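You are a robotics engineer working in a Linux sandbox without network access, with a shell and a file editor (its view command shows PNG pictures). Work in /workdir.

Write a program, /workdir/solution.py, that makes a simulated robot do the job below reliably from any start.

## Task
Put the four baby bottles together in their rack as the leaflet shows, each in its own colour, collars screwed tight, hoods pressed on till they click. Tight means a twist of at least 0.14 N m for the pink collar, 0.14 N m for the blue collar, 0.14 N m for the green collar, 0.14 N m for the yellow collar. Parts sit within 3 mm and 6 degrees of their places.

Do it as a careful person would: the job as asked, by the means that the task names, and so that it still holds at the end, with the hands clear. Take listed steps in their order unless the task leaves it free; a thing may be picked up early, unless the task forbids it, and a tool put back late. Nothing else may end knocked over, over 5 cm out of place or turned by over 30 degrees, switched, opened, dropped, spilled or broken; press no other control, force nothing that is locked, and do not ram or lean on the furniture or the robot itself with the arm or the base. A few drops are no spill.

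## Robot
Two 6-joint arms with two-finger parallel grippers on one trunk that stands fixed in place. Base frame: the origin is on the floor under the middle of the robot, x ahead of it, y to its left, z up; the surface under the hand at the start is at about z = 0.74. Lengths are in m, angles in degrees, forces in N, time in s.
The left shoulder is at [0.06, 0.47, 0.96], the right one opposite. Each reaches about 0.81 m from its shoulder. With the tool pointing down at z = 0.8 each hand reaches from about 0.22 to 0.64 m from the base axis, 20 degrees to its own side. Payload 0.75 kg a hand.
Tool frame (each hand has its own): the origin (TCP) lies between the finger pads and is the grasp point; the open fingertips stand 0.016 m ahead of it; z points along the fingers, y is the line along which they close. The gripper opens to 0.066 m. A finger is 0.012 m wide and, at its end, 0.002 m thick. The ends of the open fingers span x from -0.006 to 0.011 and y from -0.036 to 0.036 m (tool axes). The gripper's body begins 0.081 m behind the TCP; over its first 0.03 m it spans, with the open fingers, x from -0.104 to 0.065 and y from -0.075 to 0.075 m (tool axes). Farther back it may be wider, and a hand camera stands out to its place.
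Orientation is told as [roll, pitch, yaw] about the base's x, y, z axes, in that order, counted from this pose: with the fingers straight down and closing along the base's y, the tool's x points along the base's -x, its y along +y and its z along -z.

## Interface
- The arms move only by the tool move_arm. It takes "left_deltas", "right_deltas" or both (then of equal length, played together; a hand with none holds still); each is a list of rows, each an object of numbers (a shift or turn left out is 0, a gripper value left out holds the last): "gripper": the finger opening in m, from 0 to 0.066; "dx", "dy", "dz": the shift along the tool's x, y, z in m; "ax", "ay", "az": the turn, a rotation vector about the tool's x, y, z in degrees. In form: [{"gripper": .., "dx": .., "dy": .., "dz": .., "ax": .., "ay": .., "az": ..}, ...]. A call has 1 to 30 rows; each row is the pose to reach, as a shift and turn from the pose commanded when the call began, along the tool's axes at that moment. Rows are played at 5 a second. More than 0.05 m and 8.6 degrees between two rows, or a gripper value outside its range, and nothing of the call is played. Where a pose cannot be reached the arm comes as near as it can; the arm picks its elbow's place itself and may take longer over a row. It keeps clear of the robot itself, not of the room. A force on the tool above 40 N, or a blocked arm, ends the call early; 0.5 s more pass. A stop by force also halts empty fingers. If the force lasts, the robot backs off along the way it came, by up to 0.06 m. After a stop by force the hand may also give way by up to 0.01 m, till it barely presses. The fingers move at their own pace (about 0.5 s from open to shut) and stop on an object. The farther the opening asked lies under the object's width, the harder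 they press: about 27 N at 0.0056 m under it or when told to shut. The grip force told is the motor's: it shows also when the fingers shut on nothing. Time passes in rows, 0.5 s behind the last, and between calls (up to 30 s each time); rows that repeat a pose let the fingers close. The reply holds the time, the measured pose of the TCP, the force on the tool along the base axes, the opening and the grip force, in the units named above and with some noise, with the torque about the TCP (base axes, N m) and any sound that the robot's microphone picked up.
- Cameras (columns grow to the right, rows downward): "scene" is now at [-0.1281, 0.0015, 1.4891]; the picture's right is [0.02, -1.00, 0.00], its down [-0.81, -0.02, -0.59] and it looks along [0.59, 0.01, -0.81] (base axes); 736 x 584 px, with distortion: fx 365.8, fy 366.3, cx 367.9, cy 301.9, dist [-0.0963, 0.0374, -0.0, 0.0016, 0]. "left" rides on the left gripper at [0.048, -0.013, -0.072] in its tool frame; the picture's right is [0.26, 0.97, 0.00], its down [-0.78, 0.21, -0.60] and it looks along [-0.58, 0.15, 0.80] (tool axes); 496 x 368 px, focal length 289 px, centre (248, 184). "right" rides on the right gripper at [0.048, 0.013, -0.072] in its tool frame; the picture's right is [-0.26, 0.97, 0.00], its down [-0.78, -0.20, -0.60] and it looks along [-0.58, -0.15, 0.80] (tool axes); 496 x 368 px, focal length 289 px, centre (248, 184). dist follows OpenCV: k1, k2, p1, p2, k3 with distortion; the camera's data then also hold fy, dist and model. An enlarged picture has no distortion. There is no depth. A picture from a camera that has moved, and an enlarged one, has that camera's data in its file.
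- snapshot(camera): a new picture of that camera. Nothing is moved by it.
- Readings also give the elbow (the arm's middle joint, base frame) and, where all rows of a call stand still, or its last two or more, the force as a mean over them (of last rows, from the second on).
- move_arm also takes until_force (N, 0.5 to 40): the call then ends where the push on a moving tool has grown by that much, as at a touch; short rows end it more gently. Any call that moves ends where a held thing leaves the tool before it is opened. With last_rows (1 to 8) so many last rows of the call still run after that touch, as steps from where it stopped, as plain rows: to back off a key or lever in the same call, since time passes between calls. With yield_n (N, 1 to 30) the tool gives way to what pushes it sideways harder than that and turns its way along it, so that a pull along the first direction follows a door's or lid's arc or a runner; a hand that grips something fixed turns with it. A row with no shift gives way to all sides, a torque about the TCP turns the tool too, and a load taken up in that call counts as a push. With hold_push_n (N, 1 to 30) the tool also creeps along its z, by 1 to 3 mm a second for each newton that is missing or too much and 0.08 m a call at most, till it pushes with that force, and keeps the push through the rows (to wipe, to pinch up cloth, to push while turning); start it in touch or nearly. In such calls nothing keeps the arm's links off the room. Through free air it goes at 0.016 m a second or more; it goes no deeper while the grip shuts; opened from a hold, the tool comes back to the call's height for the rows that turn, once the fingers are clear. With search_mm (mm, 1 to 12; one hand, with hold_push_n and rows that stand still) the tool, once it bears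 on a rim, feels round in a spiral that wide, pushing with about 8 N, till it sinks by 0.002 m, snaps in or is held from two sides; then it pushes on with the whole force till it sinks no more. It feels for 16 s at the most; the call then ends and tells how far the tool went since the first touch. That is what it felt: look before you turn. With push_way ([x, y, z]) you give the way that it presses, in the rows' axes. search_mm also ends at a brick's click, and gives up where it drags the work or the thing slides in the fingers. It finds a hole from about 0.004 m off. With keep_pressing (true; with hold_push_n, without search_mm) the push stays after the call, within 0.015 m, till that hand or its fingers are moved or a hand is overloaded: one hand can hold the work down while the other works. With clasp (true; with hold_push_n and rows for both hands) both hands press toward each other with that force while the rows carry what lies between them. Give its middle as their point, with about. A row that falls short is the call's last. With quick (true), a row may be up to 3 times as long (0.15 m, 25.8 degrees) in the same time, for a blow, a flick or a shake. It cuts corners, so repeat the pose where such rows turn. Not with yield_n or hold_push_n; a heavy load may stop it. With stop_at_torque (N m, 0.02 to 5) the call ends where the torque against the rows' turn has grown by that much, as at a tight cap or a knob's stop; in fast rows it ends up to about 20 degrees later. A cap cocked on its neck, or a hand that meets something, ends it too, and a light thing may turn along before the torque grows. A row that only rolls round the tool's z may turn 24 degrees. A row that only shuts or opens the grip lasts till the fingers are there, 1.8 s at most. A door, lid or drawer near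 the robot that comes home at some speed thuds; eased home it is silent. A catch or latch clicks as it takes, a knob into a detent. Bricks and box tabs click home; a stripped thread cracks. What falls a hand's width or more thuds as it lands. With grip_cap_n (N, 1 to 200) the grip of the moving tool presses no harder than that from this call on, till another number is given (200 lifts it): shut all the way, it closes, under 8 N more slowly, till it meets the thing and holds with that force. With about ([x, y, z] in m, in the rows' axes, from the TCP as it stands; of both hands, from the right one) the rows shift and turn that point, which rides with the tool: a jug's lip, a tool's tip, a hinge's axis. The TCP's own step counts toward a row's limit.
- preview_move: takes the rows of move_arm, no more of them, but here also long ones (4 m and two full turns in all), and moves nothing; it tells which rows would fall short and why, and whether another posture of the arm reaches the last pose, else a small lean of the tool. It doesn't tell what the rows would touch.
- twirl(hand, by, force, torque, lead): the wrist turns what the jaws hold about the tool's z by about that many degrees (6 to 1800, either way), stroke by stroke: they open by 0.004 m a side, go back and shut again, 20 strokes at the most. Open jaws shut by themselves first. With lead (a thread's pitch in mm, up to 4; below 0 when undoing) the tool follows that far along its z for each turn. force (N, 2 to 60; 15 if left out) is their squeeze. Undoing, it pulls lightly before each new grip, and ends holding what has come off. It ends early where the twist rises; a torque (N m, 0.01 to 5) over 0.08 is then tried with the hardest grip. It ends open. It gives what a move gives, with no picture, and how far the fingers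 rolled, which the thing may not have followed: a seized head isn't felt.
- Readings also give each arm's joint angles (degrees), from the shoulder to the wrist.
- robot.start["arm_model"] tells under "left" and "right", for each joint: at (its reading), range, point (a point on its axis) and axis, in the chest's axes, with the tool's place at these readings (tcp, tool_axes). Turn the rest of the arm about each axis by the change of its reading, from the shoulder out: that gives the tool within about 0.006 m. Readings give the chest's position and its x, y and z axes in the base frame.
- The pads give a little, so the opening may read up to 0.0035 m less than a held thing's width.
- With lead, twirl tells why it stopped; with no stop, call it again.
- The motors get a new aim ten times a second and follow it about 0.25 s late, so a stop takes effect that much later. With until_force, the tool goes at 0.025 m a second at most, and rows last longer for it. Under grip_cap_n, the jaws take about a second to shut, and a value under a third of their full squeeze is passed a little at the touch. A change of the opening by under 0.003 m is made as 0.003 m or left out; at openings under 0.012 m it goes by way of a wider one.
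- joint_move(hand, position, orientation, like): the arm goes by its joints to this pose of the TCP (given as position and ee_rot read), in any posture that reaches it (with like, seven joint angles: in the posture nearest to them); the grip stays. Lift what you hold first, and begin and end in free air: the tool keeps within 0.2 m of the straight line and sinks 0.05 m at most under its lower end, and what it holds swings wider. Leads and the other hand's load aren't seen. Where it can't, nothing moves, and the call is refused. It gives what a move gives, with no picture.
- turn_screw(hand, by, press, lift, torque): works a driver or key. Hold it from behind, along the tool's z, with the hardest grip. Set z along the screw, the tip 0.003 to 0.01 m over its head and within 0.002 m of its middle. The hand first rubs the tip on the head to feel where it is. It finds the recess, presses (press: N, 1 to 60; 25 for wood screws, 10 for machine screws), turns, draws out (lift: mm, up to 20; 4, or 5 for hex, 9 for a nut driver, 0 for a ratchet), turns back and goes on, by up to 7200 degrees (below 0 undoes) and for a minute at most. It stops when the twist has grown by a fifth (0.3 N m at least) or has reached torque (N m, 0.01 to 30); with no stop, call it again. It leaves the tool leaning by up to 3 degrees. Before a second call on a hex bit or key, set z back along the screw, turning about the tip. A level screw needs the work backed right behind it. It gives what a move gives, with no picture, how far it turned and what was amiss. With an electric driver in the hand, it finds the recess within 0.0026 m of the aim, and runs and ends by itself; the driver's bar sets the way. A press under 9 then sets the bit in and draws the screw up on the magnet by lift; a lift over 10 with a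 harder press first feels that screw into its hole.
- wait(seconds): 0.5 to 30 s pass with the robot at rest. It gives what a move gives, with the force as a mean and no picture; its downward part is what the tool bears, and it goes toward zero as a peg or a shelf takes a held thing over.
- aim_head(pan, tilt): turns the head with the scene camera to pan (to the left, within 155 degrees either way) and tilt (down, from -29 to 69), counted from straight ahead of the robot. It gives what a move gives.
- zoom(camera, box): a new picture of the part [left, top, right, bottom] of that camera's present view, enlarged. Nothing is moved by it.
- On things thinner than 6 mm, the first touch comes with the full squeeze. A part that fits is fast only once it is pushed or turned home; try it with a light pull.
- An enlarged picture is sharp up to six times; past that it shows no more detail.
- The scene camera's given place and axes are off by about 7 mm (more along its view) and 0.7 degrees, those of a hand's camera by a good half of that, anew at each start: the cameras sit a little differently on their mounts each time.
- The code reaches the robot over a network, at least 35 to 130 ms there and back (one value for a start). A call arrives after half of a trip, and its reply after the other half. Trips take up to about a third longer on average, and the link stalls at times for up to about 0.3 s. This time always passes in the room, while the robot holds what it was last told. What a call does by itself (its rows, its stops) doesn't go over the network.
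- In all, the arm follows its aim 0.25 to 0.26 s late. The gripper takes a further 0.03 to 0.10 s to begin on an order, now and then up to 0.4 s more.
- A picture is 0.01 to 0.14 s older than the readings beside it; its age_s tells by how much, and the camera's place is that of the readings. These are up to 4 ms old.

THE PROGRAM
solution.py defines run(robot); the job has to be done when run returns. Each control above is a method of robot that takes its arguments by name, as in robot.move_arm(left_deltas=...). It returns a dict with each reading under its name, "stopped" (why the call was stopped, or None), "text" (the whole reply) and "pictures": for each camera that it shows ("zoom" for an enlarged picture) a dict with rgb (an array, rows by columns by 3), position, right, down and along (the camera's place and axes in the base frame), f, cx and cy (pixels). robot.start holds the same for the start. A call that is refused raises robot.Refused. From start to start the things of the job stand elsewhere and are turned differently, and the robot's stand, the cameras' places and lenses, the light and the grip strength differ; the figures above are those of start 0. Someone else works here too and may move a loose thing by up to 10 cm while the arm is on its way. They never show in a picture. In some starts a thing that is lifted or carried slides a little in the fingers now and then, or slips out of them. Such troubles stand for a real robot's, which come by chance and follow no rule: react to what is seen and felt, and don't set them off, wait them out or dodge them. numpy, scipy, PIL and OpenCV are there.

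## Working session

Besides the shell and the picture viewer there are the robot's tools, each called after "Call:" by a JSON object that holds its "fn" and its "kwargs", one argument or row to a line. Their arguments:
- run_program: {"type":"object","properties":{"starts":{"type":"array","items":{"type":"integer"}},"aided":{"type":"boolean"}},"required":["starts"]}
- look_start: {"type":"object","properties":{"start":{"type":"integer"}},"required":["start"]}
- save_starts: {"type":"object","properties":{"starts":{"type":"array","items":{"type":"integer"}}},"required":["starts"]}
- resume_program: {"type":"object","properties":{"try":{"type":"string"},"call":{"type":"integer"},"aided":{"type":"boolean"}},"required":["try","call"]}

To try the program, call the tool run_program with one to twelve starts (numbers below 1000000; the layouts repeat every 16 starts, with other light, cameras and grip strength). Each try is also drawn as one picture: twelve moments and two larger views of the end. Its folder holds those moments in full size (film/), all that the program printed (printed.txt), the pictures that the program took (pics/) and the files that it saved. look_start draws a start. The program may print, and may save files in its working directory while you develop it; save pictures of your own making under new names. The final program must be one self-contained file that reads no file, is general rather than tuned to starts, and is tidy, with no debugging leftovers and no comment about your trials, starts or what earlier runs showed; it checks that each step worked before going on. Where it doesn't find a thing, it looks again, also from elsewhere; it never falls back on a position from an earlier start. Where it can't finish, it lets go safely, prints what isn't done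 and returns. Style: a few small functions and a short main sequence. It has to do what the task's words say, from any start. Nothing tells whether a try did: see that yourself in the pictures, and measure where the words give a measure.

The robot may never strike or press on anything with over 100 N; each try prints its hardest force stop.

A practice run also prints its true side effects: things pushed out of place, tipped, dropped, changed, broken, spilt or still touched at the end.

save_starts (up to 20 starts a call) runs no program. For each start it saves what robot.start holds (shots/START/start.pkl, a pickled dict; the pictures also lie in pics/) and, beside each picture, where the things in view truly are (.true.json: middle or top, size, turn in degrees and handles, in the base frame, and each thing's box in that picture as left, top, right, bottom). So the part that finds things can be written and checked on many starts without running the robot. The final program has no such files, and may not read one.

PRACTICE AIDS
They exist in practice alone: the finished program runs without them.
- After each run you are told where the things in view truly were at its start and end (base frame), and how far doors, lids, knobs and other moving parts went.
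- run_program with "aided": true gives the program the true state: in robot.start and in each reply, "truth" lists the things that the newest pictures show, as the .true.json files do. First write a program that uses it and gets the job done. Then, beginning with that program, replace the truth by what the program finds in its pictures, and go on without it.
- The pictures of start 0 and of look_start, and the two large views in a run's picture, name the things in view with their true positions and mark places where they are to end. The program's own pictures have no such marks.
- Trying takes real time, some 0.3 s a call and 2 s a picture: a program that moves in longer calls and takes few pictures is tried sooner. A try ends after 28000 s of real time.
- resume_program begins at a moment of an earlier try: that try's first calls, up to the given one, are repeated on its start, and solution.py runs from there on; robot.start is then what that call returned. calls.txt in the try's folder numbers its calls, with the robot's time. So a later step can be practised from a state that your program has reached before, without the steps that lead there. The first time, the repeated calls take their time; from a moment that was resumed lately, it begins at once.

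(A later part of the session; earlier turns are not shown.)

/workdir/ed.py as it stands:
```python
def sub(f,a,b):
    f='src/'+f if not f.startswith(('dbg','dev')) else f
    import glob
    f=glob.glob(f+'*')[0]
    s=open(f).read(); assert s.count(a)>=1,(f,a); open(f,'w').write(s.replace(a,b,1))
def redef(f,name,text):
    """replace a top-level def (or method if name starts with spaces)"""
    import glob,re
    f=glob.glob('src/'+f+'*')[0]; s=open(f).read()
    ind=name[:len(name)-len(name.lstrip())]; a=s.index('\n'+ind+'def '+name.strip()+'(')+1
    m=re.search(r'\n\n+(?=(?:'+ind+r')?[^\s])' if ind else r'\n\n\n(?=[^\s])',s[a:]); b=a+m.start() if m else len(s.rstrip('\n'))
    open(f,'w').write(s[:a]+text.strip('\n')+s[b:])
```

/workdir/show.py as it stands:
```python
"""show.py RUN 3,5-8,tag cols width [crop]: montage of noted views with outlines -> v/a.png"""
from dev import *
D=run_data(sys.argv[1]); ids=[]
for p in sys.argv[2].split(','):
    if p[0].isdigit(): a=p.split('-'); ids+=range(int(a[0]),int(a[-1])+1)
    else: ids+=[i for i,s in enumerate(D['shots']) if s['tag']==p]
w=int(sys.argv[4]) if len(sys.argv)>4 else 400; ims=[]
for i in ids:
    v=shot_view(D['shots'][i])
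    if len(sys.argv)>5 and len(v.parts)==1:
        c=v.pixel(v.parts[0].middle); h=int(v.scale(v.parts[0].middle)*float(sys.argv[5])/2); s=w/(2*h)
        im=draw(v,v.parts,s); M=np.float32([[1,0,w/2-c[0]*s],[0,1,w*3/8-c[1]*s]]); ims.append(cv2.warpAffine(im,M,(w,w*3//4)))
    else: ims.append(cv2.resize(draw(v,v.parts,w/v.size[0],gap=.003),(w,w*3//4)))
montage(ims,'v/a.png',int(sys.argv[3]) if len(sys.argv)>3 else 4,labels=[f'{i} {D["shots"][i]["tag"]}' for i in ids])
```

```bash
cd /workdir && grep -n "Trouble\|done\|Traceback" runs/018_start{0,5,13,10}/log.txt | cut -c1-150; awk '/== collar/{f=1} f' runs/018_start0/log.txt | head -70 | cut -c1-170
```

```text
runs/018_start0/log.txt:366:pink: done
runs/018_start0/log.txt:367:blue: done
runs/018_start0/log.txt:368:green: done
runs/018_start0/log.txt:369:yellow: done
runs/018_start5/log.txt:31:Trouble: the fingers shut to 0.0 m, not on the rack.
runs/018_start5/log.txt:35:Trouble: the rack is out of reach.
runs/018_start5/log.txt:39:Trouble: the rack is out of reach.
runs/018_start5/log.txt:43:Trouble: the rack is out of reach.
runs/018_start5/log.txt:65:Trouble: there is no way to take the pink bottle.
runs/018_start5/log.txt:68:Trouble: there is no way to take the pink bottle.
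runs/018_start5/log.txt:71:Trouble: there is no way to take the pink bottle.
runs/018_start5/log.txt:74:Trouble: there is no way to take the pink bottle.
runs/018_start5/log.txt:77:Trouble: there is no way to take the pink bottle.
runs/018_start5/log.txt:80:Trouble: there is no way to take the pink bottle.
runs/018_start5/log.txt:83:Trouble: there is no way to take the pink bottle.
runs/018_start5/log.txt:86:Trouble: there is no way to take the pink bottle.
runs/018_start5/log.txt:89:Trouble: there is no way to take the pink bottle.
runs/018_start5/log.txt:92:Trouble: there is no way to take the pink bottle.
runs/018_start5/log.txt:120:Trouble: the vent does not go down.
runs/018_start5/log.txt:133:Trouble: the fingers shut to 0.0241 m, not on the teat.
runs/018_start5/log.txt:146:Trouble: there is no way to take the teat.
runs/018_start5/log.txt:149:Trouble: there is no way to take the teat.
runs/018_start5/log.txt:152:Trouble: there is no way to take the teat.
runs/018_start5/log.txt:155:Trouble: there is no way to take the teat.
runs/018_start5/log.txt:158:Trouble: there is no way to take the teat.
runs/018_start5/log.txt:161:Trouble: there is no way to take the teat.
runs/018_start5/log.txt:164:Trouble: there is no way to take the teat.
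runs/018_start5/log.txt:167:Trouble: there is no way to take the teat.
runs/018_start5/log.txt:170:Trouble: there is no way to take the teat.
runs/018_start5/log.txt:182:Trouble: the yellow collar is out of reach.
runs/018_start5/log.txt:185:Trouble: the yellow collar is out of reach.
runs/018_start5/log.txt:188:Trouble: the yellow collar is out of reach.
runs/018_start5/log.txt:191:Trouble: the yellow collar is out of reach.
runs/018_start5/log.txt:194:Trouble: the yellow collar is out of reach.
runs/018_start5/log.txt:197:Trouble: the yellow collar is out of reach.
runs/018_start5/log.txt:200:Trouble: the yellow collar is out of reach.
runs/018_start5/log.txt:203:Trouble: the yellow collar is out of reach.
runs/018_start5/log.txt:206:Trouble: the yellow collar is out of reach.
runs/018_start5/log.txt:209:Trouble: the yellow collar is out of reach.
runs/018_start5/log.txt:212:pink: not done: no bottle, no vent, no teat, no collar, no hood
runs/018_start5/log.txt:213:blue: not done: no bottle, no vent, no teat, no collar, no hood
runs/018_start5/log.txt:214:green: not done: no teat, no collar, no hood
runs/018_start5/log.txt:215:yellow: not done: collar not fastened, no hood
runs/018_start13/log.txt:31:Trouble: the fingers shut to 0.0007 m, not on the rack.
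runs/018_start13/log.txt:95:Trouble: the fingers shut to 0.0359 m, not on the vent.
runs/018_start13/log.txt:111:Trouble: the fingers shut to 0.0359 m, not on the vent.
runs/018_start13/log.txt:139:Trouble: the teat slipped out.
runs/018_start13/log.txt:157:Trouble: the teat slipped out.
runs/018_start13/log.txt:179:Trouble: the teat sits askew.
runs/018_start13/log.txt:195:Trouble: the teat is not where it was.
runs/018_start13/log.txt:199:Trouble: the teat is not where it was.
runs/018_start13/log.txt:203:Trouble: the teat is not where it was.
runs/018_start13/log.txt:207:Trouble: the teat is not where it was.
runs/018_start13/log.txt:211:Trouble: the teat is not where it was.
runs/018_start13/log.txt:215:Trouble: the teat is not where it was.
runs/018_start13/log.txt:219:Trouble: the teat is not where it was.
runs/018_start13/log.txt:227:Trouble: the teat is not where it was.
runs/018_start13/log.txt:232:Trouble: the teat is not where it was.
runs/018_start13/log.txt:241:Trouble: the teat is not where it was.
runs/018_start13/log.txt:246:Trouble: the teat is not where it was.
runs/018_start13/log.txt:255:Trouble: the teat is not where it was.
runs/018_start13/log.txt:260:Trouble: the teat is not where it was.
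runs/018_start13/log.txt:269:Trouble: the teat is not where it was.
runs/018_start13/log.txt:274:Trouble: the teat is not where it was.
runs/018_start13/log.txt:283:Trouble: the teat is not where it was.
runs/018_start13/log.txt:288:Trouble: the teat is not where it was.
runs/018_start13/log.txt:292:pink: not done: no teat, no collar, no hood
runs/018_start13/log.txt:293:blue: not done: no collar, no hood
runs/018_start13/log.txt:294:green: not done: no collar, no hood
runs/018_start13/log.txt:295:yellow: not done: no collar, no hood
runs/018_start10/log.txt:86:Trouble: the vent sits askew.
runs/018_start10/log.txt:122:Trouble: the fingers shut to 0.0248 m, not on the vent.
runs/018_start10/log.txt:181:Trouble: the teat sits askew.
runs/018_start10/log.txt:185:Trouble: the teat is not where it was.
runs/018_start10/log.txt:188:Trouble: there is no way to take the teat.
runs/018_start10/log.txt:191:Trouble: there is no way to take the teat.
runs/018_start10/log.txt:194:Trouble: there is no way to take the teat.
runs/018_start10/log.txt:197:Trouble: there is no way to take the teat.
runs/018_start10/log.txt:200:Trouble: there is no way to take the teat.
runs/018_start10/log.txt:203:Trouble: there is no way to take the teat.
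runs/018_start10/log.txt:206:Trouble: there is no way to take the teat.
runs/018_start10/log.txt:209:Trouble: there is no way to take the teat.
runs/018_start10/log.txt:217:Trouble: the teat is not where it was.
runs/018_start10/log.txt:222:Trouble: the teat is not where it was.
runs/018_start10/log.txt:306:Trouble: the teat is not where it was.
runs/018_start10/log.txt:311:Trouble: the teat is not where it was.
runs/018_start10/log.txt:320:Trouble: the teat is not where it was.
runs/018_start10/log.txt:325:Trouble: the teat is not where it was.
runs/018_start10/log.txt:334:Trouble: the teat is not where it was.
runs/018_start10/log.txt:418:pink: done
runs/018_start10/log.txt:419:blue: done
runs/018_start10/log.txt:420:green: done
runs/018_start10/log.txt:421:yellow: not done: no teat, no collar, no hood
== collar t=487 call 372 cpu 59
492s c374 #124 examine yellow collar (0 0.741 0.85 0.99) [-0.7 0.5 -2.4] 
492s c374  plan yellow collar right 3.3 10 0.0528 yellow 
497s c378 #125 at  [-0.073 0.662 -0.808] [0.8 0.2 1.5] 
500s c381 #126 hold yellow collar 0.77 [0.048 0.134 0.912] 0.89 [0.248 0.113 0.886] [0.1 -1.4 -0.0] 0.0505 
504s c383 #127 hold yellow collar 0.8 [-0.332 -0.162 0.083] 0.84 [-0.549 -0.150 0.178] [-0.140 1.224 -0.000] 0.0505 
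504s c383 #128 locate teat 0.99 0.97 [0.218 0.889 1.185]  | T d=[2.8 -2.8 1.5] tilt 0
510s c389 #129 above yellow collar [0.0 0.0 55.6] 
514s c392 #130 down yellow collar [-0.428 -0.056 0.054] [-0.1 1.2 6.0] 
518s c397 #131 seat yellow collar 1 0.97 [-1.024 -0.818 0.399] 0.8 
== collar t=518 call 397 cpu 63
527s c400 #132 locate yellow collar 0.68 0.89 [-0.6 -1.9 -1.3] 
527s c400  strokes yellow collar left 0 240 
538s c406  ledge  [0.659 -0.320 -1.119] 0.0447 [1.2 -1.4 10.7] 
542s c409  turn  1 12 [-0.236 0.029 -1.209] -0.07 [-0.2 -0.8 13.5] 0.0447 None 
544s c410  turn  9 12 [-0.107 0.808 -1.136] -0.05 [-0.9 0.9 14.0] 0.0447 None 
546s c411  turn  17 12 [0.685 1.059 -1.221] -0.06 [-0.1 0.5 13.7] 0.0447 None 
548s c412  turn  25 12 [-0.0 2.0 -1.2] -0.02 [4.7 -8.3 7.7] 0.0447 None 
551s c413  turn  33 12 [-0.2 1.6 -1.1] -0.01 [4.6 -8.5 9.1] 0.0447 None 
554s c414  turn  41 12 [-0.6 1.5 -1.1] -0.03 [4.1 -8.0 8.4] 0.0447 None 
554s c415 #133 stroke  240 1.8 0.03 
570s c424  ledge  [-0.422 0.420 -0.863] 0.0447 [1.3 -4.3 11.2] 
574s c427  turn  1 24 [-0.813 0.987 -1.117] -0.09 [-0.4 2.1 23.3] 0.0447 None 
576s c428  turn  9 24 [-0.9 1.1 -1.5] -0.04 [-0.3 0.1 24.4] 0.0447 None 
578s c429  turn  17 24 [-0.5 1.3 -1.3] -0.08 [1.2 0.1 24.5] 0.0447 None 
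581s c430  turn  25 24 [-1.0 2.4 -1.0] -0.04 [6.2 -9.9 17.5] 0.045 None 
584s c431  turn  33 24 [-1.3 1.8 -1.2] -0.08 [2.8 -2.7 14.0] 0.0447 None 
586s c432  turn  41 24 [-1.2 2.0 -0.8] -0.09 [4.3 -9.4 17.5] 0.0447 None 
586s c433 #134 stroke  480 -0.6 0.09 
602s c442  ledge  [0.388 0.158 -0.815] 0.0447 [1.5 -3.7 9.6] 
607s c445  turn  1 24 [-0.3 1.1 -1.3] -0.05 [1.4 -0.2 22.0] 0.0447 None 
610s c446  turn  9 24 [-0.5 1.5 -1.7] -0.24 [-0.2 0.5 21.4] 0.0447 None 
612s c447  turn  17 24 [-0.5 1.1 -1.7] -0.19 [-1.7 1.4 23.2] 0.0447 None 
615s c448  turn  25 24 [-1.1 2.7 -1.3] -0.24 [5.5 -9.5 16.5] 0.0447 None 
618s c449  turn  33 24 [-1.4 1.5 -1.5] -0.18 [2.9 -5.4 14.9] 0.0447 None 
620s c450  turn  41 24 [-1.5 1.6 -1.8] -0.19 [2.1 -6.6 15.0] 0.0447 None 
620s c451 #135 stroke  720 -1.8 0.19 
639s c463  ledge  [0.5 0.7 -1.6] 0.0447 [2.9 -7.0 12.9] 
645s c466  turn  1 24 [-0.7 1.6 -1.9] -0.24 [-1.3 4.0 22.9] 0.0447 None 
647s c467  turn  9 24 [-1.3 1.9 -1.8] -0.25 [-1.1 2.6 22.4] 0.0447 None 
649s c468  turn  17 24 [-0.7 1.7 -1.7] -0.27 [0.7 -0.6 23.0] 0.0447 None 
649s c469 #136 stroke  840 -1.7 0.27 
== collar t=652 call 472 cpu 65
663s c475 #137 examine blue collar (0 0.740 0.83 1.00) [3.4 -1.5 -2.7]  | T d=[2.9 -2.3 -3.2] tilt 0
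663s c475  plan blue collar right 4.5 15 0.0528 blue 
668s c479 #138 at  [0.075 0.195 -0.596] [-1.2 0.1 3.9] 
671s c482 #139 hold blue collar 0.77 [-0.6 0.1 1.6] 0.78 [-0.5 0.1 1.6] [0.025 -0.871 0.000] 0.0505  | T d=[1.9 -3.0 -2.1] tilt 0
674s c484 #140 hold blue collar 0.7 [-0.097 -0.077 0.154] 0.68 [-0.013 -0.097 0.150] [-0.034 -0.517 0.000] 0.0505  | T d=[3.8 -2.6 -0.2] tilt 1
674s c484 #141 locate teat 1 0.84 [-1.1 -0.7 1.4]  | T d=[1.2 -3.1 1.7] tilt 0
678s c488 #142 above blue collar [0.5 0.4 55.5]  | T d=[2.7 -2.7 -0.5] tilt 1
682s c491 #143 down blue collar [-0.119 0.296 -0.452] [-1.4 -2.7 9.5]  | T d=[3.0 -2.8 -0.5] tilt 0
687s c496 #144 seat blue collar 0.99 0.95 [1.145 0.684 -0.664] 1.5  | T d=[3.5 -3.1 -0.7] tilt 0
== collar t=687 call 496 cpu 69
696s c499 #145 locate blue collar 0.72 0.86 [0.638 1.168 -1.133]  | T d=[2.8 -2.9 -1.1] tilt 0
696s c499  strokes blue collar left 0 240 
707s c505  ledge  [0.388 -0.069 -0.836] 0.0442 [-2.5 4.0 2.5] 
711s c508  turn  1 12 [0.747 0.541 -1.281] -0.07 [-5.5 7.1 12.2] 0.0445 None 
713s c509  turn  9 12 [0.5 0.9 -1.3] -0.03 [-5.4 8.1 13.1] 0.0445 None 
716s c510  turn  17 12 [1.0 -0.2 -1.4] -0.04 [2.7 -3.2 18.8] 0.0445 None 
718s c511  turn  25 12 [-0.327 0.594 -0.849] -0.08 [7.5 -9.6 8.5] 0.0442 None 
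720s c512  turn  33 12 [-0.507 0.542 -1.078] -0.07 [6.4 -9.0 7.9] 0.0445 None 
722s c513  turn  41 12 [-1.4 0.8 -1.1] -0.05 [6.0 -10.3 8.5] 0.0445 None 
722s c514 #146 stroke  240 1.8 0.05 
739s c523  ledge  [0.019 0.517 -0.656] 0.0442 [-4.8 6.1 2.5] 
742s c526  turn  1 24 [0.269 0.892 -1.206] -0.09 [-2.3 2.0 23.0] 0.0445 None 
745s c527  turn  9 24 [-0.2 0.9 -1.5] -0.06 [-0.2 0.7 24.8] 0.0442 None 
747s c528  turn  17 24 [-0.6 1.0 -1.4] -0.03 [0.5 -1.4 24.0] 0.0442 None 
749s c529  turn  25 24 [-1.0 1.3 -1.0] -0.1 [3.2 -4.7 12.9] 0.0442 None 
752s c530  turn  33 24 [-1.4 0.8 -1.0] -0.06 [8.7 -12.4 17.5] 0.0442 None 
755s c531  turn  41 24 [-2.2 1.2 -1.1] -0.08 [6.8 -10.5 18.6] 0.0442 None 
```

View /workdir/runs/018_start0/film.png

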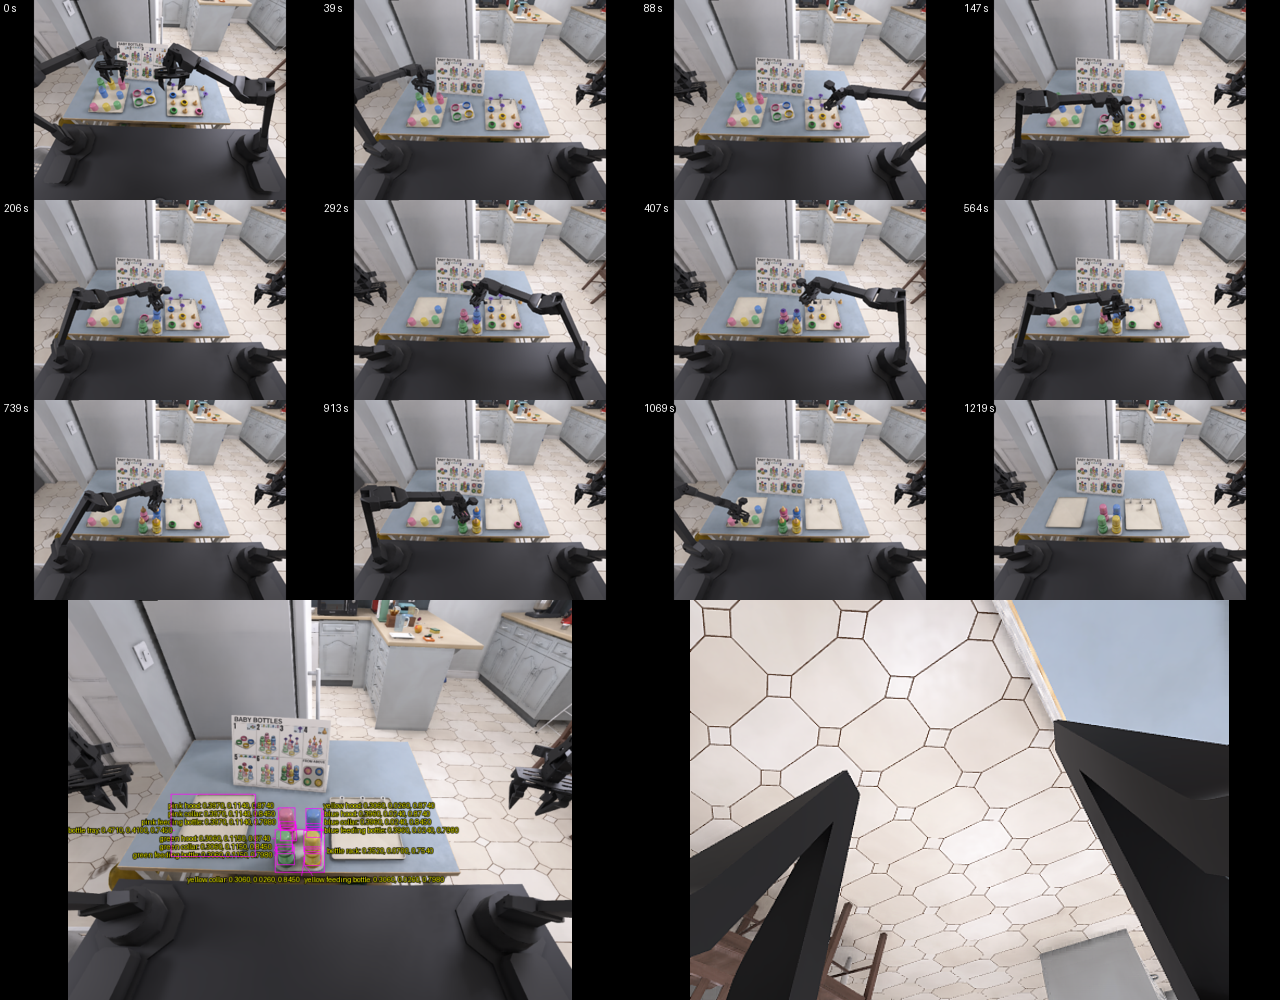

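```bash
cd /workdir
sed -n '26,40p;86,200p' runs/018_start13/log.txt | cut -c1-175 | grep -v "hold\|plan\|above"
```

```text
95s c56 #21 survey  20 of 20 1 
== rack t=95 call 56 cpu 24
95s c56  rack  [0.402 0.098 0.749] -17.44 [0.362 0.017 0.749] 0.2772 
104s c58 #22 rings  0.99 [1.7 -1.7 0.0] 
108s c63 #23 at  [0.361 0.431 0.153] [-4.0 3.5 0.2] 
Trouble: the fingers shut to 0.0007 m, not on the rack.
120s c76 #26 survey  20 of 20 1 
== rack t=120 call 76 cpu 28
120s c76  rack  [0.488 0.071 0.749] -16.89 [0.362 0.017 0.749] 0.2772 
129s c78 #27 rings  0.96 [-1.7 0.7 0.0] 
134s c84 #28 at  [0.725 -0.660 0.718] [0.2 0.7 2.3] 
141s c87 #29 drawn  left [2.8 1.4 -0.4] [5.1 -8.5 0.7] None 
149s c97 #32 survey  20 of 20 1 
149s c97  rack  [0.362 0.023 0.749] 0.622 [0.362 0.017 0.749] 0.2772 
== bottle t=149 call 97 cpu 32
293s c210 #69 locate yellow bottle 0.65 0.47 [-1.6 0.8 -0.2]  | T d=[5.0 4.9 -0.2] tilt 0
300s c216 #71 down vent [-0.2 1.5 -0.0] [2.2 4.2 12.5]  | T d=[3.8 6.2 -0.7] tilt 0
305s c221 #72 seat vent 1 0.96 [-0.114 -0.395 -0.596] 1.2  | T d=[4.5 5.9 -1.3] tilt 0
== vent t=305 call 221 cpu 44
310s c223 #73 examine vent (0 0.755 1.00 1.00) (0 0.755 1.00 1.00) (0 0.755 1.00 0.77) (66 0.746 0.28 0.46) [1.2 2.0 1.2]  | T d=[7.2 8.7 1.2] tilt 0
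314s c227 #74 at  [-0.2 1.2 -1.3] [7.0 3.3 -2.9] 
Trouble: the fingers shut to 0.0359 m, not on the vent.
325s c237 #77 survey  15 of 15 1 
== vent t=325 call 237 cpu 48
332s c239 #78 examine vent (0 0.756 1.00 1.00) (0 0.756 1.00 1.00) (0 0.755 1.00 0.68) (64 0.748 0.34 0.47) [1.5 0.8 1.7]  | T d=[6.5 8.5 1.7] tilt 0
339s c245 #79 at  [0.7 0.2 3.1] [-0.8 -1.2 10.0] 
347s c250 #82 locate blue bottle 0.54 0.53 [-2.5 -0.9 1.1]  | T d=[2.3 6.7 1.1] tilt 0
355s c257 #84 down vent [1.152 -0.111 0.498] [1.8 0.0 7.2]  | T d=[4.4 6.5 -0.2] tilt 0
360s c262 #85 seat vent 1 0.97 [1.050 -0.086 0.197] 1  | T d=[3.6 7.0 -0.5] tilt 0
== vent t=360 call 262 cpu 51
363s c264 #86 examine vent (0 0.754 1.00 1.00) (0 0.754 1.00 1.00) (0 0.754 1.00 0.74) (62 0.748 0.53 0.57) [2.8 1.5 0.5]  | T d=[7.5 8.6 0.5] tilt 0
367s c267 #87 at  [0.262 0.229 0.830] [-0.8 -0.4 4.0] 
Trouble: the fingers shut to 0.0359 m, not on the vent.
376s c277 #90 survey  14 of 14 2 
== vent t=376 call 277 cpu 55
383s c279 #91 examine vent (0 0.755 1.00 1.00) (0 0.755 1.00 1.00) (0 0.754 0.99 0.61) (64 0.749 0.53 0.60) [3.0 0.9 0.8]  | T d=[7.1 8.5 0.8] tilt 0
389s c285 #92 at  [0.1 1.9 3.2] [1.3 1.4 10.9] 
398s c290 #95 locate green bottle 0.74 0.52 [-2.5 2.9 0.4]  | T d=[1.5 5.5 0.4] tilt 0
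407s c299 #97 down vent [-0.165 -1.294 -0.321] [0.0 -1.1 3.3]  | T d=[3.3 5.3 -1.0] tilt 1
412s c304 #98 seat vent 1 0.99 [1.1 -1.4 -1.3] 1.8  | T d=[3.1 5.8 -2.0] tilt 0
== vent t=412 call 304 cpu 57
415s c306 #99 examine vent (0 0.756 0.93 1.00) (0 0.756 0.93 1.00) (0 0.755 0.91 0.45) (73 0.749 0.49 0.64) [1.8 2.2 1.6]  | T d=[6.6 8.9 1.6] tilt 0
422s c313 #100 at  [0.2 0.9 1.8] [-0.3 1.2 8.9] 
429s c318 #103 locate pink bottle 0.91 0.68 [-4.4 -0.5 1.8]  | T d=[1.5 4.0 1.8] tilt 0
440s c327 #105 down vent [1.6 1.7 0.3] [5.5 6.2 11.7]  | T d=[3.1 7.6 -0.4] tilt 0
444s c332 #106 seat vent 1 0.96 [0.8 2.0 -0.5] 2.5  | T d=[2.4 8.2 -1.3] tilt 0
== vent t=444 call 332 cpu 59
== teat t=444 call 332 cpu 59
450s c334 #107 examine teat (0 0.743 0.84 1.00) [3.4 -0.6 0.1]  | T d=[9.9 7.8 3.1] tilt 0
455s c338 #108 at  [-0.5 0.6 1.7] [2.1 0.5 2.5] 
   ! move_arm [] stopped in row 4 (right hand): the held thing left the tool; the commanded pose is now the measured one
Trouble: the teat slipped out.
466s c347 #111 survey  12 of 12 7 
== teat t=466 call 347 cpu 63
473s c349 #112 examine teat (0 0.745 0.80 0.87) [1.5 1.4 1.7]  | T d=[8.1 7.1 0.7] tilt 0
479s c355 #113 at  [-1.3 0.9 1.0] [0.4 0.4 5.2] 
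486s c360 #116 locate vent 0.71 0.86 [-0.430 0.221 0.075]  | T d=[4.6 6.1 -0.6] tilt 0
494s c369 #118 down teat [1.065 0.741 0.473] [2.1 3.4 9.2]  | T d=[10.6 16.7 -4.2] tilt 26
500s c374 #119 seat teat 0.62 0.47 [-0.3 0.2 4.5] 2.6  | T d=[8.6 13.7 -1.2] tilt 26
== teat t=500 call 374 cpu 67
505s c376 #120 examine teat (0 0.743 0.87 1.00) [2.9 0.1 -0.1]  | T d=[9.6 7.6 2.9] tilt 0
509s c380 #121 at  [-0.685 0.010 -0.454] [2.3 -0.3 3.2] 
   ! move_arm ['heard: thud'] stopped in row 16 (right hand): the held thing left the tool; the commanded pose is now the measured one
Trouble: the teat slipped out.
526s c391 #125 survey  11 of 11 7 
== teat t=526 call 391 cpu 71
533s c393 #126 examine teat (0 0.745 0.85 0.97) [0.6 1.3 1.9]  | T d=[7.4 5.1 0.9] tilt 0
540s c399 #127 at  [2.2 2.9 6.0] [-2.9 -5.6 26.4] 
550s c404 #130 locate vent 1 0.99 [2.4 0.4 -0.4]  | T d=[4.8 7.1 -1.1] tilt 0
559s c413 #132 down teat [-1.1 -0.5 -3.8] [6.1 9.0 1.9]  | T d=[3.7 8.6 -3.5] tilt 1
564s c418 #133 seat teat 1 0.98 [-0.998 -0.665 0.617] 0.9  | T d=[3.5 7.3 0.9] tilt 0
== teat t=564 call 418 cpu 75
569s c420 #134 examine teat (0 0.746 0.87 0.91) [0.8 2.3 2.6]  | T d=[5.5 7.2 1.6] tilt 0
578s c427 #135 at  [0.2 0.1 1.3] [3.8 5.1 -2.6] 
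586s c432 #138 locate vent 0.73 0.87 [1.3 -0.2 -0.9]  | T d=[3.8 6.4 -1.6] tilt 0
594s c441 #140 down teat [0.3 -0.1 2.9] [0.4 1.2 10.3]  | T d=[10.0 15.2 -2.8] tilt 27
600s c446 #141 seat teat 0.73 0.66 [-3.1 -2.5 6.0] 7.4  | T d=[5.0 9.3 0.1] tilt 26
Trouble: the teat sits askew.
608s c453 #144 survey  10 of 9 7 
== teat t=608 call 453 cpu 80
616s c455 #145 examine teat (24 0.859 0.99 1.00) [-2.0 -4.5 1.8]  | T d=[3.0 4.8 1.9] tilt 26
623s c461 #146 at  [-0.8 0.9 -1.7] [0.4 -2.2 1.5] 
630s c466 #149 locate vent 0.77 0.92 [1.2 -2.8 -0.0]  | T d=[4.0 2.6 -0.7] tilt 0
637s c473 #151 down teat [-0.3 -1.2 4.4] [-2.4 1.6 17.2]  | T d=[5.6 4.6 2.7] tilt 9
640s c474  rocked teat [-0.7 -0.9 4.6] [3.4 -3.8 4.8] 
643s c475  rocked teat [-0.8 -0.5 4.6] [3.6 -6.5 4.6] 
648s c480 #152 seat teat 1 0.94 [0.700 -0.338 1.017] 1.6  | T d=[3.2 3.6 1.3] tilt 0
== teat t=648 call 480 cpu 83
657s c483 #153 examine teat (0 0.742 0.10 0.18) [-0.0 12.5 -0.9] 
Trouble: the teat is not where it was.
664s c490 #156 survey  9 of 9 7 
== teat t=664 call 490 cpu 85
671s c492 #157 examine teat (0 0.742 0.12 0.18) [1.2 12.8 -0.9] 
Trouble: the teat is not where it was.
679s c499 #160 survey  9 of 9 7 
```

```bash
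cd /workdir && sed -n '3,25p' runs/018_start13/log.txt | grep adjust | tail -1;  grep "hold\|plan" runs/018_start13/log.txt | sed -n '13,50p' | cut -c1-170; python3 show.py 018_start13 74,79,87,108,113,114,115,117,118,121,127,136 4 400
```

```text
89s c46  adjust  [12, 10, 8, 2, 3, 6, 8, 12, 5, 6, 3, 9, 7, 6, 6, 6, 4, 7, 3] [0.7 2.1 6.1] [3.1 2.7 -0.3 0.4 -1.7 -0.1] 
277s c197  plan vent right 0.3 10 0.0144 yellow 
289s c208 #67 hold vent 0.83 [2.1 -0.5 0.9] 0.93 [4.0 -0.4 0.2] [0.3 -2.4 -0.0] 0.0134  | T d=[8.4 8.3 1.5] tilt 1
293s c210 #68 hold vent 0.88 [0.248 0.036 -0.002] 0.96 [1.4 -0.0 -0.4] [-0.0 -1.8 -0.0] 0.0134  | T d=[3.0 4.0 -1.4] tilt 2
310s c223  plan vent right 0.5 10 0.0144 blue 
332s c239  plan vent right 0.5 10 0.0144 blue 
344s c248 #80 hold vent 0.9 [1.5 -0.7 0.2] 0.93 [1.8 -0.9 -0.1] [-0.339 -0.157 0.000] 0.0136  | T d=[6.4 8.9 0.9] tilt 1
347s c250 #81 hold vent 0.96 [0.231 -0.195 -0.194] 0.94 [0.657 -0.585 -0.396] [-0.596 -0.654 0.000] 0.0136  | T d=[2.9 6.0 -1.5] tilt 1
363s c264  plan vent right 0.6 15 0.0144 green 
383s c279  plan vent right 0.6 15 0.0144 green 
394s c288 #93 hold vent 0.94 [1.6 -0.4 0.5] 0.93 [2.1 -0.4 0.2] [0.256 -0.464 -0.000] 0.0136  | T d=[6.3 8.6 0.5] tilt 1
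398s c290 #94 hold vent 0.98 [-0.218 -0.314 0.089] 0.95 [-0.021 -0.435 -0.049] [-0.385 -0.246 0.000] 0.0136  | T d=[1.8 4.8 -2.5] tilt 1
415s c306  plan vent right 2.1 25 0.0144 pink 
427s c316 #101 hold vent 0.95 [1.037 -0.680 0.306] 0.97 [1.6 -0.9 0.2] [-0.421 -0.512 -0.000] 0.0136  | T d=[5.1 9.1 1.7] tilt 1
429s c318 #102 hold vent 0.9 [0.206 -0.126 0.039] 0.91 [0.370 -0.200 0.169] [-0.363 -0.605 -0.000] 0.0136  | T d=[3.4 7.7 0.6] tilt 1
450s c334  plan teat right 0.3 10 0.0296 yellow 
473s c349  plan teat right 0.3 10 0.0296 yellow 
482s c358 #114 hold teat 0.38 [3.3 -0.4 -1.2] 0.54 [5.3 -1.4 -4.2] [0.7 5.2 -0.0] 0.029  | T d=[8.8 8.4 -0.5] tilt 1
486s c360 #115 hold teat 0.54 [0.550 -0.137 -0.317] 0.61 [0.998 -0.259 -1.084] [1.0 3.2 -0.0] 0.029  | T d=[7.1 9.7 -6.0] tilt 5
505s c376  plan teat right 0.6 10 0.0296 blue 
513s c383 #122 hold teat 0.46 [2.7 -0.1 -2.2] 0.49 [4.7 -0.7 -4.6] [1.0 4.0 0.0] 0.0286  | T d=[10.0 8.1 0.6] tilt 1
533s c393  plan teat right 0.6 10 0.0296 blue 
546s c402 #128 hold teat 0.14 [3.0 0.5 2.8] 0.56 [13.3 0.4 -1.2] [-0.1 -7.7 0.0] 0.0238  | T d=[1.3 1.9 3.1] tilt 5
550s c404 #129 hold teat 0.47 [0.139 -0.039 -0.441] 0.5 [1.5 -1.0 -3.6] [0.2 5.0 -0.0] 0.0227  | T d=[2.5 7.5 -0.8] tilt 2
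569s c420  plan teat right 1.2 20 0.0296 green 
582s c430 #136 hold teat 0.37 [-3.2 -1.0 -3.3] 0.55 [-4.3 -1.4 -5.5] [0.9 5.5 -0.0] 0.0231  | T d=[10.3 11.0 -2.1] tilt 0
586s c432 #137 hold teat 0.53 [0.455 -0.200 -0.181] 0.54 [-0.791 0.196 -0.078] [1.0 3.3 0.0] 0.0231  | T d=[7.0 10.8 -6.7] tilt 4
616s c455  plan teat left 2.6 9 0.0296 pink 
626s c464 #147 hold teat 0.41 [-1.9 -1.1 -0.7] 0.48 [-1.9 -1.2 -0.2] [-0.1 -3.6 -0.0] 0.0334  | T d=[5.7 2.5 2.9] tilt 23
630s c466 #148 hold teat 0.49 [-0.463 -0.216 1.246] 0.49 [2.5 -0.8 -2.4] [-0.2 -4.5 -0.0] 0.0334  | T d=[6.3 3.4 2.3] tilt 10
748s c539  plan yellow collar right 0.5 10 0.0528 yellow 
759s c549 #180 hold yellow collar 0.76 [1.8 -0.6 1.3] 0.86 [2.1 -0.7 1.3] [-0.4 -2.0 -0.0] 0.0506 
763s c551 #181 hold yellow collar 0.79 [-0.210 -0.089 0.087] 0.82 [-0.244 -0.125 0.102] [-0.278 0.162 -0.000] 0.0506 
774s c557 #186 hold yellow collar 0.78 [-0.356 0.061 -0.861] 0.79 [-0.046 0.046 -0.853] [-0.1 -2.2 -0.0] 0.0506 
796s c568  plan yellow collar right 0.5 10 0.0528 yellow 
806s c577 #193 hold yellow collar 0.77 [3.8 -0.5 1.8] 0.82 [4.1 -0.6 1.7] [-0.3 -1.8 -0.0] 0.0504 
810s c579 #194 hold yellow collar 0.78 [-0.060 -0.132 -0.049] 0.8 [-0.054 -0.184 -0.059] [-0.257 -0.067 0.000] 0.0504 
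821s c585 #199 hold yellow collar 0.85 [-0.120 0.065 0.243] 0.84 [-0.112 0.069 0.287] [0.192 -0.176 -0.000] 0.0504 
842s c596  plan yellow collar right 0.5 10 0.0528 yellow 
```

View /workdir/v/a.png

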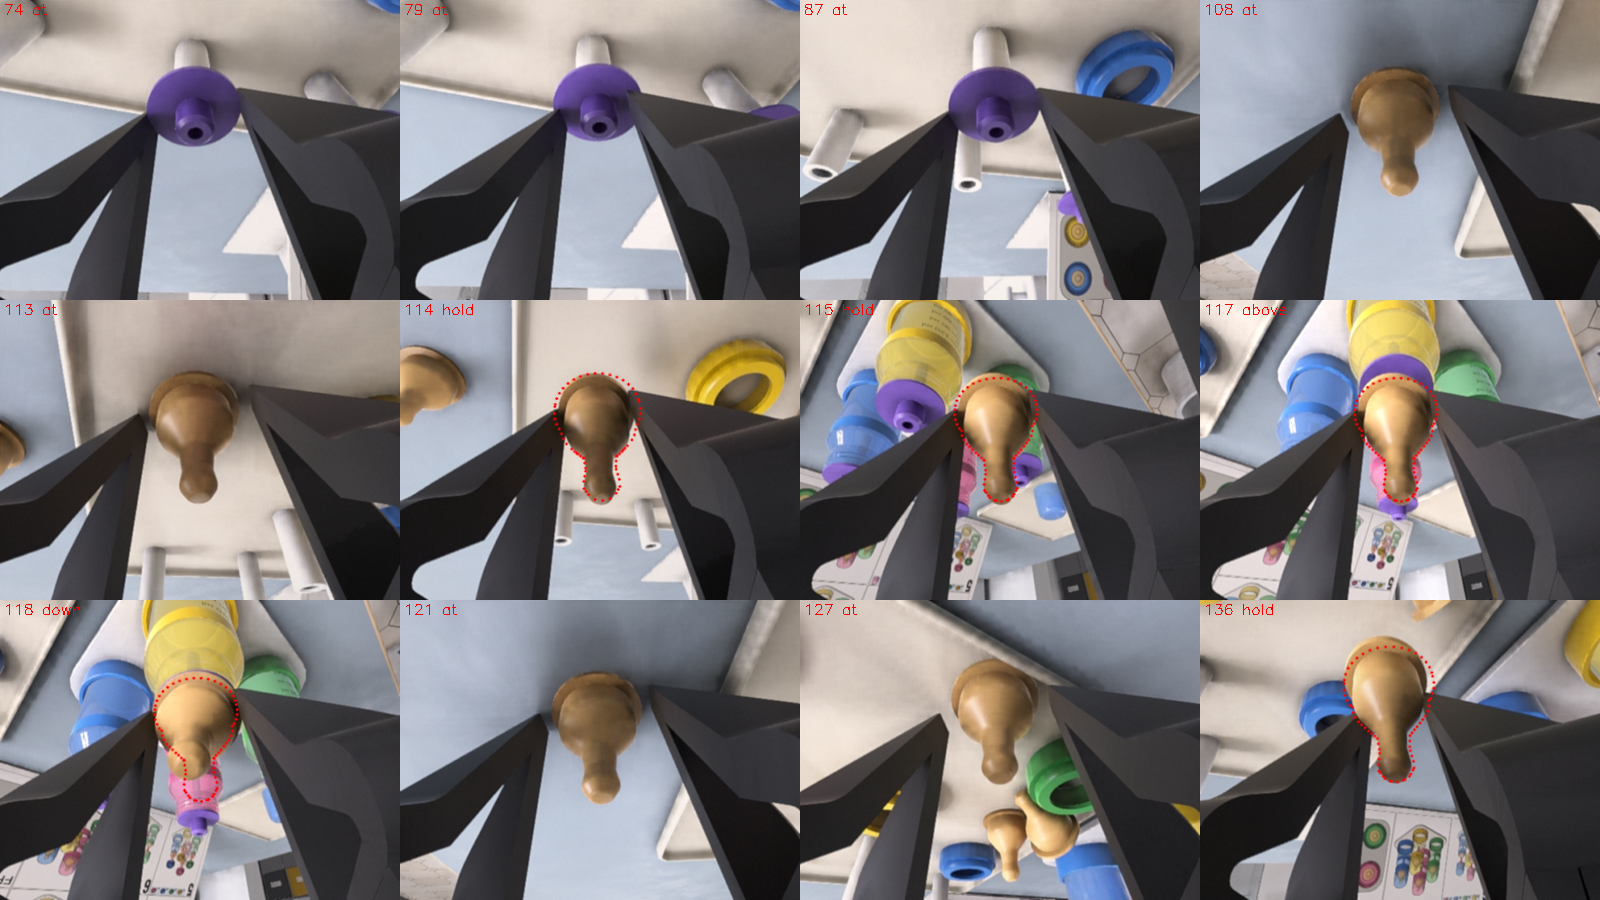

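```bash
cd /workdir && grep " teat" runs/018_start0/log.txt | grep "hold\|down\|seat\|examine" | cut -c1-170; grep " teat" runs/018_start10/log.txt | grep "hold\|down\|seat\|examine" | head -18| cut -c1-170; python3 show.py 018_start13 112,114,115,122,128,136 3 520 .08
```

```text
365s c268 #92 examine teat (0 0.743 0.96 1.00) [0.156 0.565 0.275]  | T d=[-0.3 -3.2 -0.7] tilt 0
373s c275 #94 hold teat 0.43 [1.4 0.2 -2.6] 0.56 [4.4 -0.5 -6.1] [0.363 -0.504 0.000] 0.0245  | T d=[1.6 -3.0 -3.5] tilt 0
377s c277 #95 hold teat 0.5 [-0.135 -0.098 0.802] 0.66 [-3.1 0.0 2.2] [0.6 7.2 0.0] 0.0245  | T d=[5.0 0.6 -3.7] tilt 2
385s c286 #98 down teat [-0.184 -0.164 -0.865] [-2.9 -6.7 2.1]  | T d=[5.4 0.2 -2.6] tilt 7
390s c291 #99 seat teat 1 0.96 [-0.290 0.412 1.132] 1.5  | T d=[2.0 -3.7 1.4] tilt 0
394s c293 #100 examine teat (0 0.744 0.94 1.00) [-0.236 0.971 1.163]  | T d=[0.1 -2.8 0.2] tilt 0
404s c301 #102 hold teat 0.54 [0.865 0.281 -1.190] 0.57 [1.9 -0.4 -3.6] [0.1 3.2 -0.0] 0.0257  | T d=[1.5 -2.2 -0.6] tilt 0
407s c303 #103 hold teat 0.56 [1.0 -0.1 -1.7] 0.58 [1.5 -0.1 -2.6] [1.0 2.4 -0.0] 0.0257  | T d=[3.6 -2.7 -2.4] tilt 1
415s c312 #106 down teat [0.8 1.4 -2.5] [3.0 5.1 12.5]  | T d=[3.0 -2.0 -2.2] tilt 0
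420s c317 #107 seat teat 1 0.99 [-0.6 -1.6 1.1] 0.9  | T d=[1.5 -4.2 1.4] tilt 0
425s c319 #108 examine teat (0 0.738 0.95 1.00) [3.8 -2.2 -4.6]  | T d=[-1.2 -4.1 -1.6] tilt 0
436s c329 #110 hold teat 0.6 [2.4 0.1 -2.2] 0.59 [3.3 0.0 -3.1] [0.398 1.042 -0.000] 0.0255  | T d=[2.0 -4.1 -3.6] tilt 0
441s c331 #111 hold teat 0.58 [0.762 -0.074 -0.594] 0.57 [1.018 -0.105 -0.893] [0.334 0.990 -0.000] 0.0255  | T d=[3.9 -0.9 -0.2] tilt 0
449s c340 #114 down teat [0.399 1.084 -0.984] [2.7 3.7 11.4]  | T d=[3.8 -0.5 -0.7] tilt 1
454s c345 #115 seat teat 1 0.94 [-2.1 -3.1 2.9] 1  | T d=[2.3 -4.1 3.2] tilt 0
458s c347 #116 examine teat (0 0.744 0.98 1.00) [-2.6 1.3 0.7]  | T d=[-1.3 -1.7 -0.3] tilt 0
469s c356 #118 hold teat 0.47 [3.4 0.7 -0.5] 0.63 [5.8 0.6 -1.5] [1.2 -2.5 0.0] 0.0245  | T d=[1.3 -2.1 -1.3] tilt 1
473s c358 #119 hold teat 0.62 [-0.087 0.146 0.096] 0.66 [0.379 0.112 -0.447] [1.068 0.563 0.000] 0.0245  | T d=[3.1 -1.0 0.5] tilt 3
482s c367 #122 down teat [-0.242 0.722 -0.612] [-4.7 -8.8 3.1]  | T d=[4.0 -0.6 -0.3] tilt 2
487s c372 #123 seat teat 1 0.88 [-1.3 -2.1 1.6] 1  | T d=[1.8 -3.8 1.9] tilt 0
457s c348 #113 examine teat (0 0.745 0.72 0.73) [2.2 0.6 1.8]  | T d=[9.2 -0.9 0.8] tilt 0
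466s c356 #115 hold teat 0.31 [1.8 0.4 -1.6] 0.42 [3.8 0.5 -4.2] [0.301 -0.081 -0.000] 0.024  | T d=[11.1 -0.6 0.3] tilt 1
470s c358 #116 hold teat 0.63 [-0.562 0.134 0.373] 0.61 [-1.3 -0.1 -0.2] [0.5 4.2 0.0] 0.024  | T d=[9.0 1.8 -1.0] tilt 0
475s c364 #119 down teat [-1.2 -0.3 -2.2] [2.2 2.2 5.4]  | T d=[9.0 1.0 -1.9] tilt 1
480s c369 #120 seat teat 0.72 0.75 [-1.131 -1.138 0.273] 0.1  | T d=[8.0 0.1 0.6] tilt 0
485s c371 #121 examine teat (0 0.745 0.63 0.69) [-2.5 -1.6 1.6]  | T d=[6.7 -4.2 0.6] tilt 0
495s c381 #123 hold teat 0.4 [0.496 -0.455 -0.403] 0.42 [3.8 -0.2 -6.3] [0.9 3.7 -0.0] 0.0248  | T d=[6.8 -4.7 1.0] tilt 0
500s c383 #124 hold teat 0.47 [2.2 1.0 -3.0] 0.49 [3.8 0.0 -6.1] [0.4 2.4 -0.0] 0.0248  | T d=[9.3 2.8 0.7] tilt 0
508s c392 #127 down teat [-0.062 -0.386 -0.954] [-3.1 -5.5 1.4]  | T d=[8.3 3.7 -0.7] tilt 1
513s c397 #128 seat teat 0.63 0.53 [-1.2 -1.1 3.7] 8.9  | T d=[8.9 -0.6 3.7] tilt 0
518s c399 #129 examine teat (0 0.742 0.75 0.88) [2.9 -3.5 -0.7]  | T d=[7.7 -4.7 2.3] tilt 0
526s c406 #131 hold teat 0.5 [2.0 1.0 -4.1] 0.55 [4.4 0.2 -7.2] [1.0 2.9 -0.0] 0.025  | T d=[9.4 -5.3 -0.3] tilt 1
531s c408 #132 hold teat 0.39 [1.5 -0.6 -1.1] 0.57 [4.5 -2.0 -4.3] [0.1 2.1 -0.0] 0.025  | T d=[7.7 1.7 -1.1] tilt 0
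538s c417 #135 down teat [-0.6 -2.4 -1.6] [-4.7 -5.8 7.6]  | T d=[13.6 9.8 -6.3] tilt 30
543s c422 #136 seat teat 0.6 0.69 [-0.5 0.3 2.3] 0.2  | T d=[6.5 -0.8 2.6] tilt 0
547s c424 #137 examine teat (0 0.744 0.71 0.64) [1.4 2.6 0.5]  | T d=[8.6 0.6 -0.5] tilt 0
557s c432 #139 hold teat 0.35 [3.2 0.5 -1.7] 0.5 [7.1 -0.6 -5.2] [0.540 1.181 0.000] 0.024  | T d=[10.9 1.2 -1.6] tilt 1
561s c434 #140 hold teat 0.51 [-0.083 -0.059 0.335] 0.52 [-1.099 -0.081 0.705] [0.3 3.2 -0.0] 0.024  | T d=[12.8 4.3 -3.0] tilt 1
```

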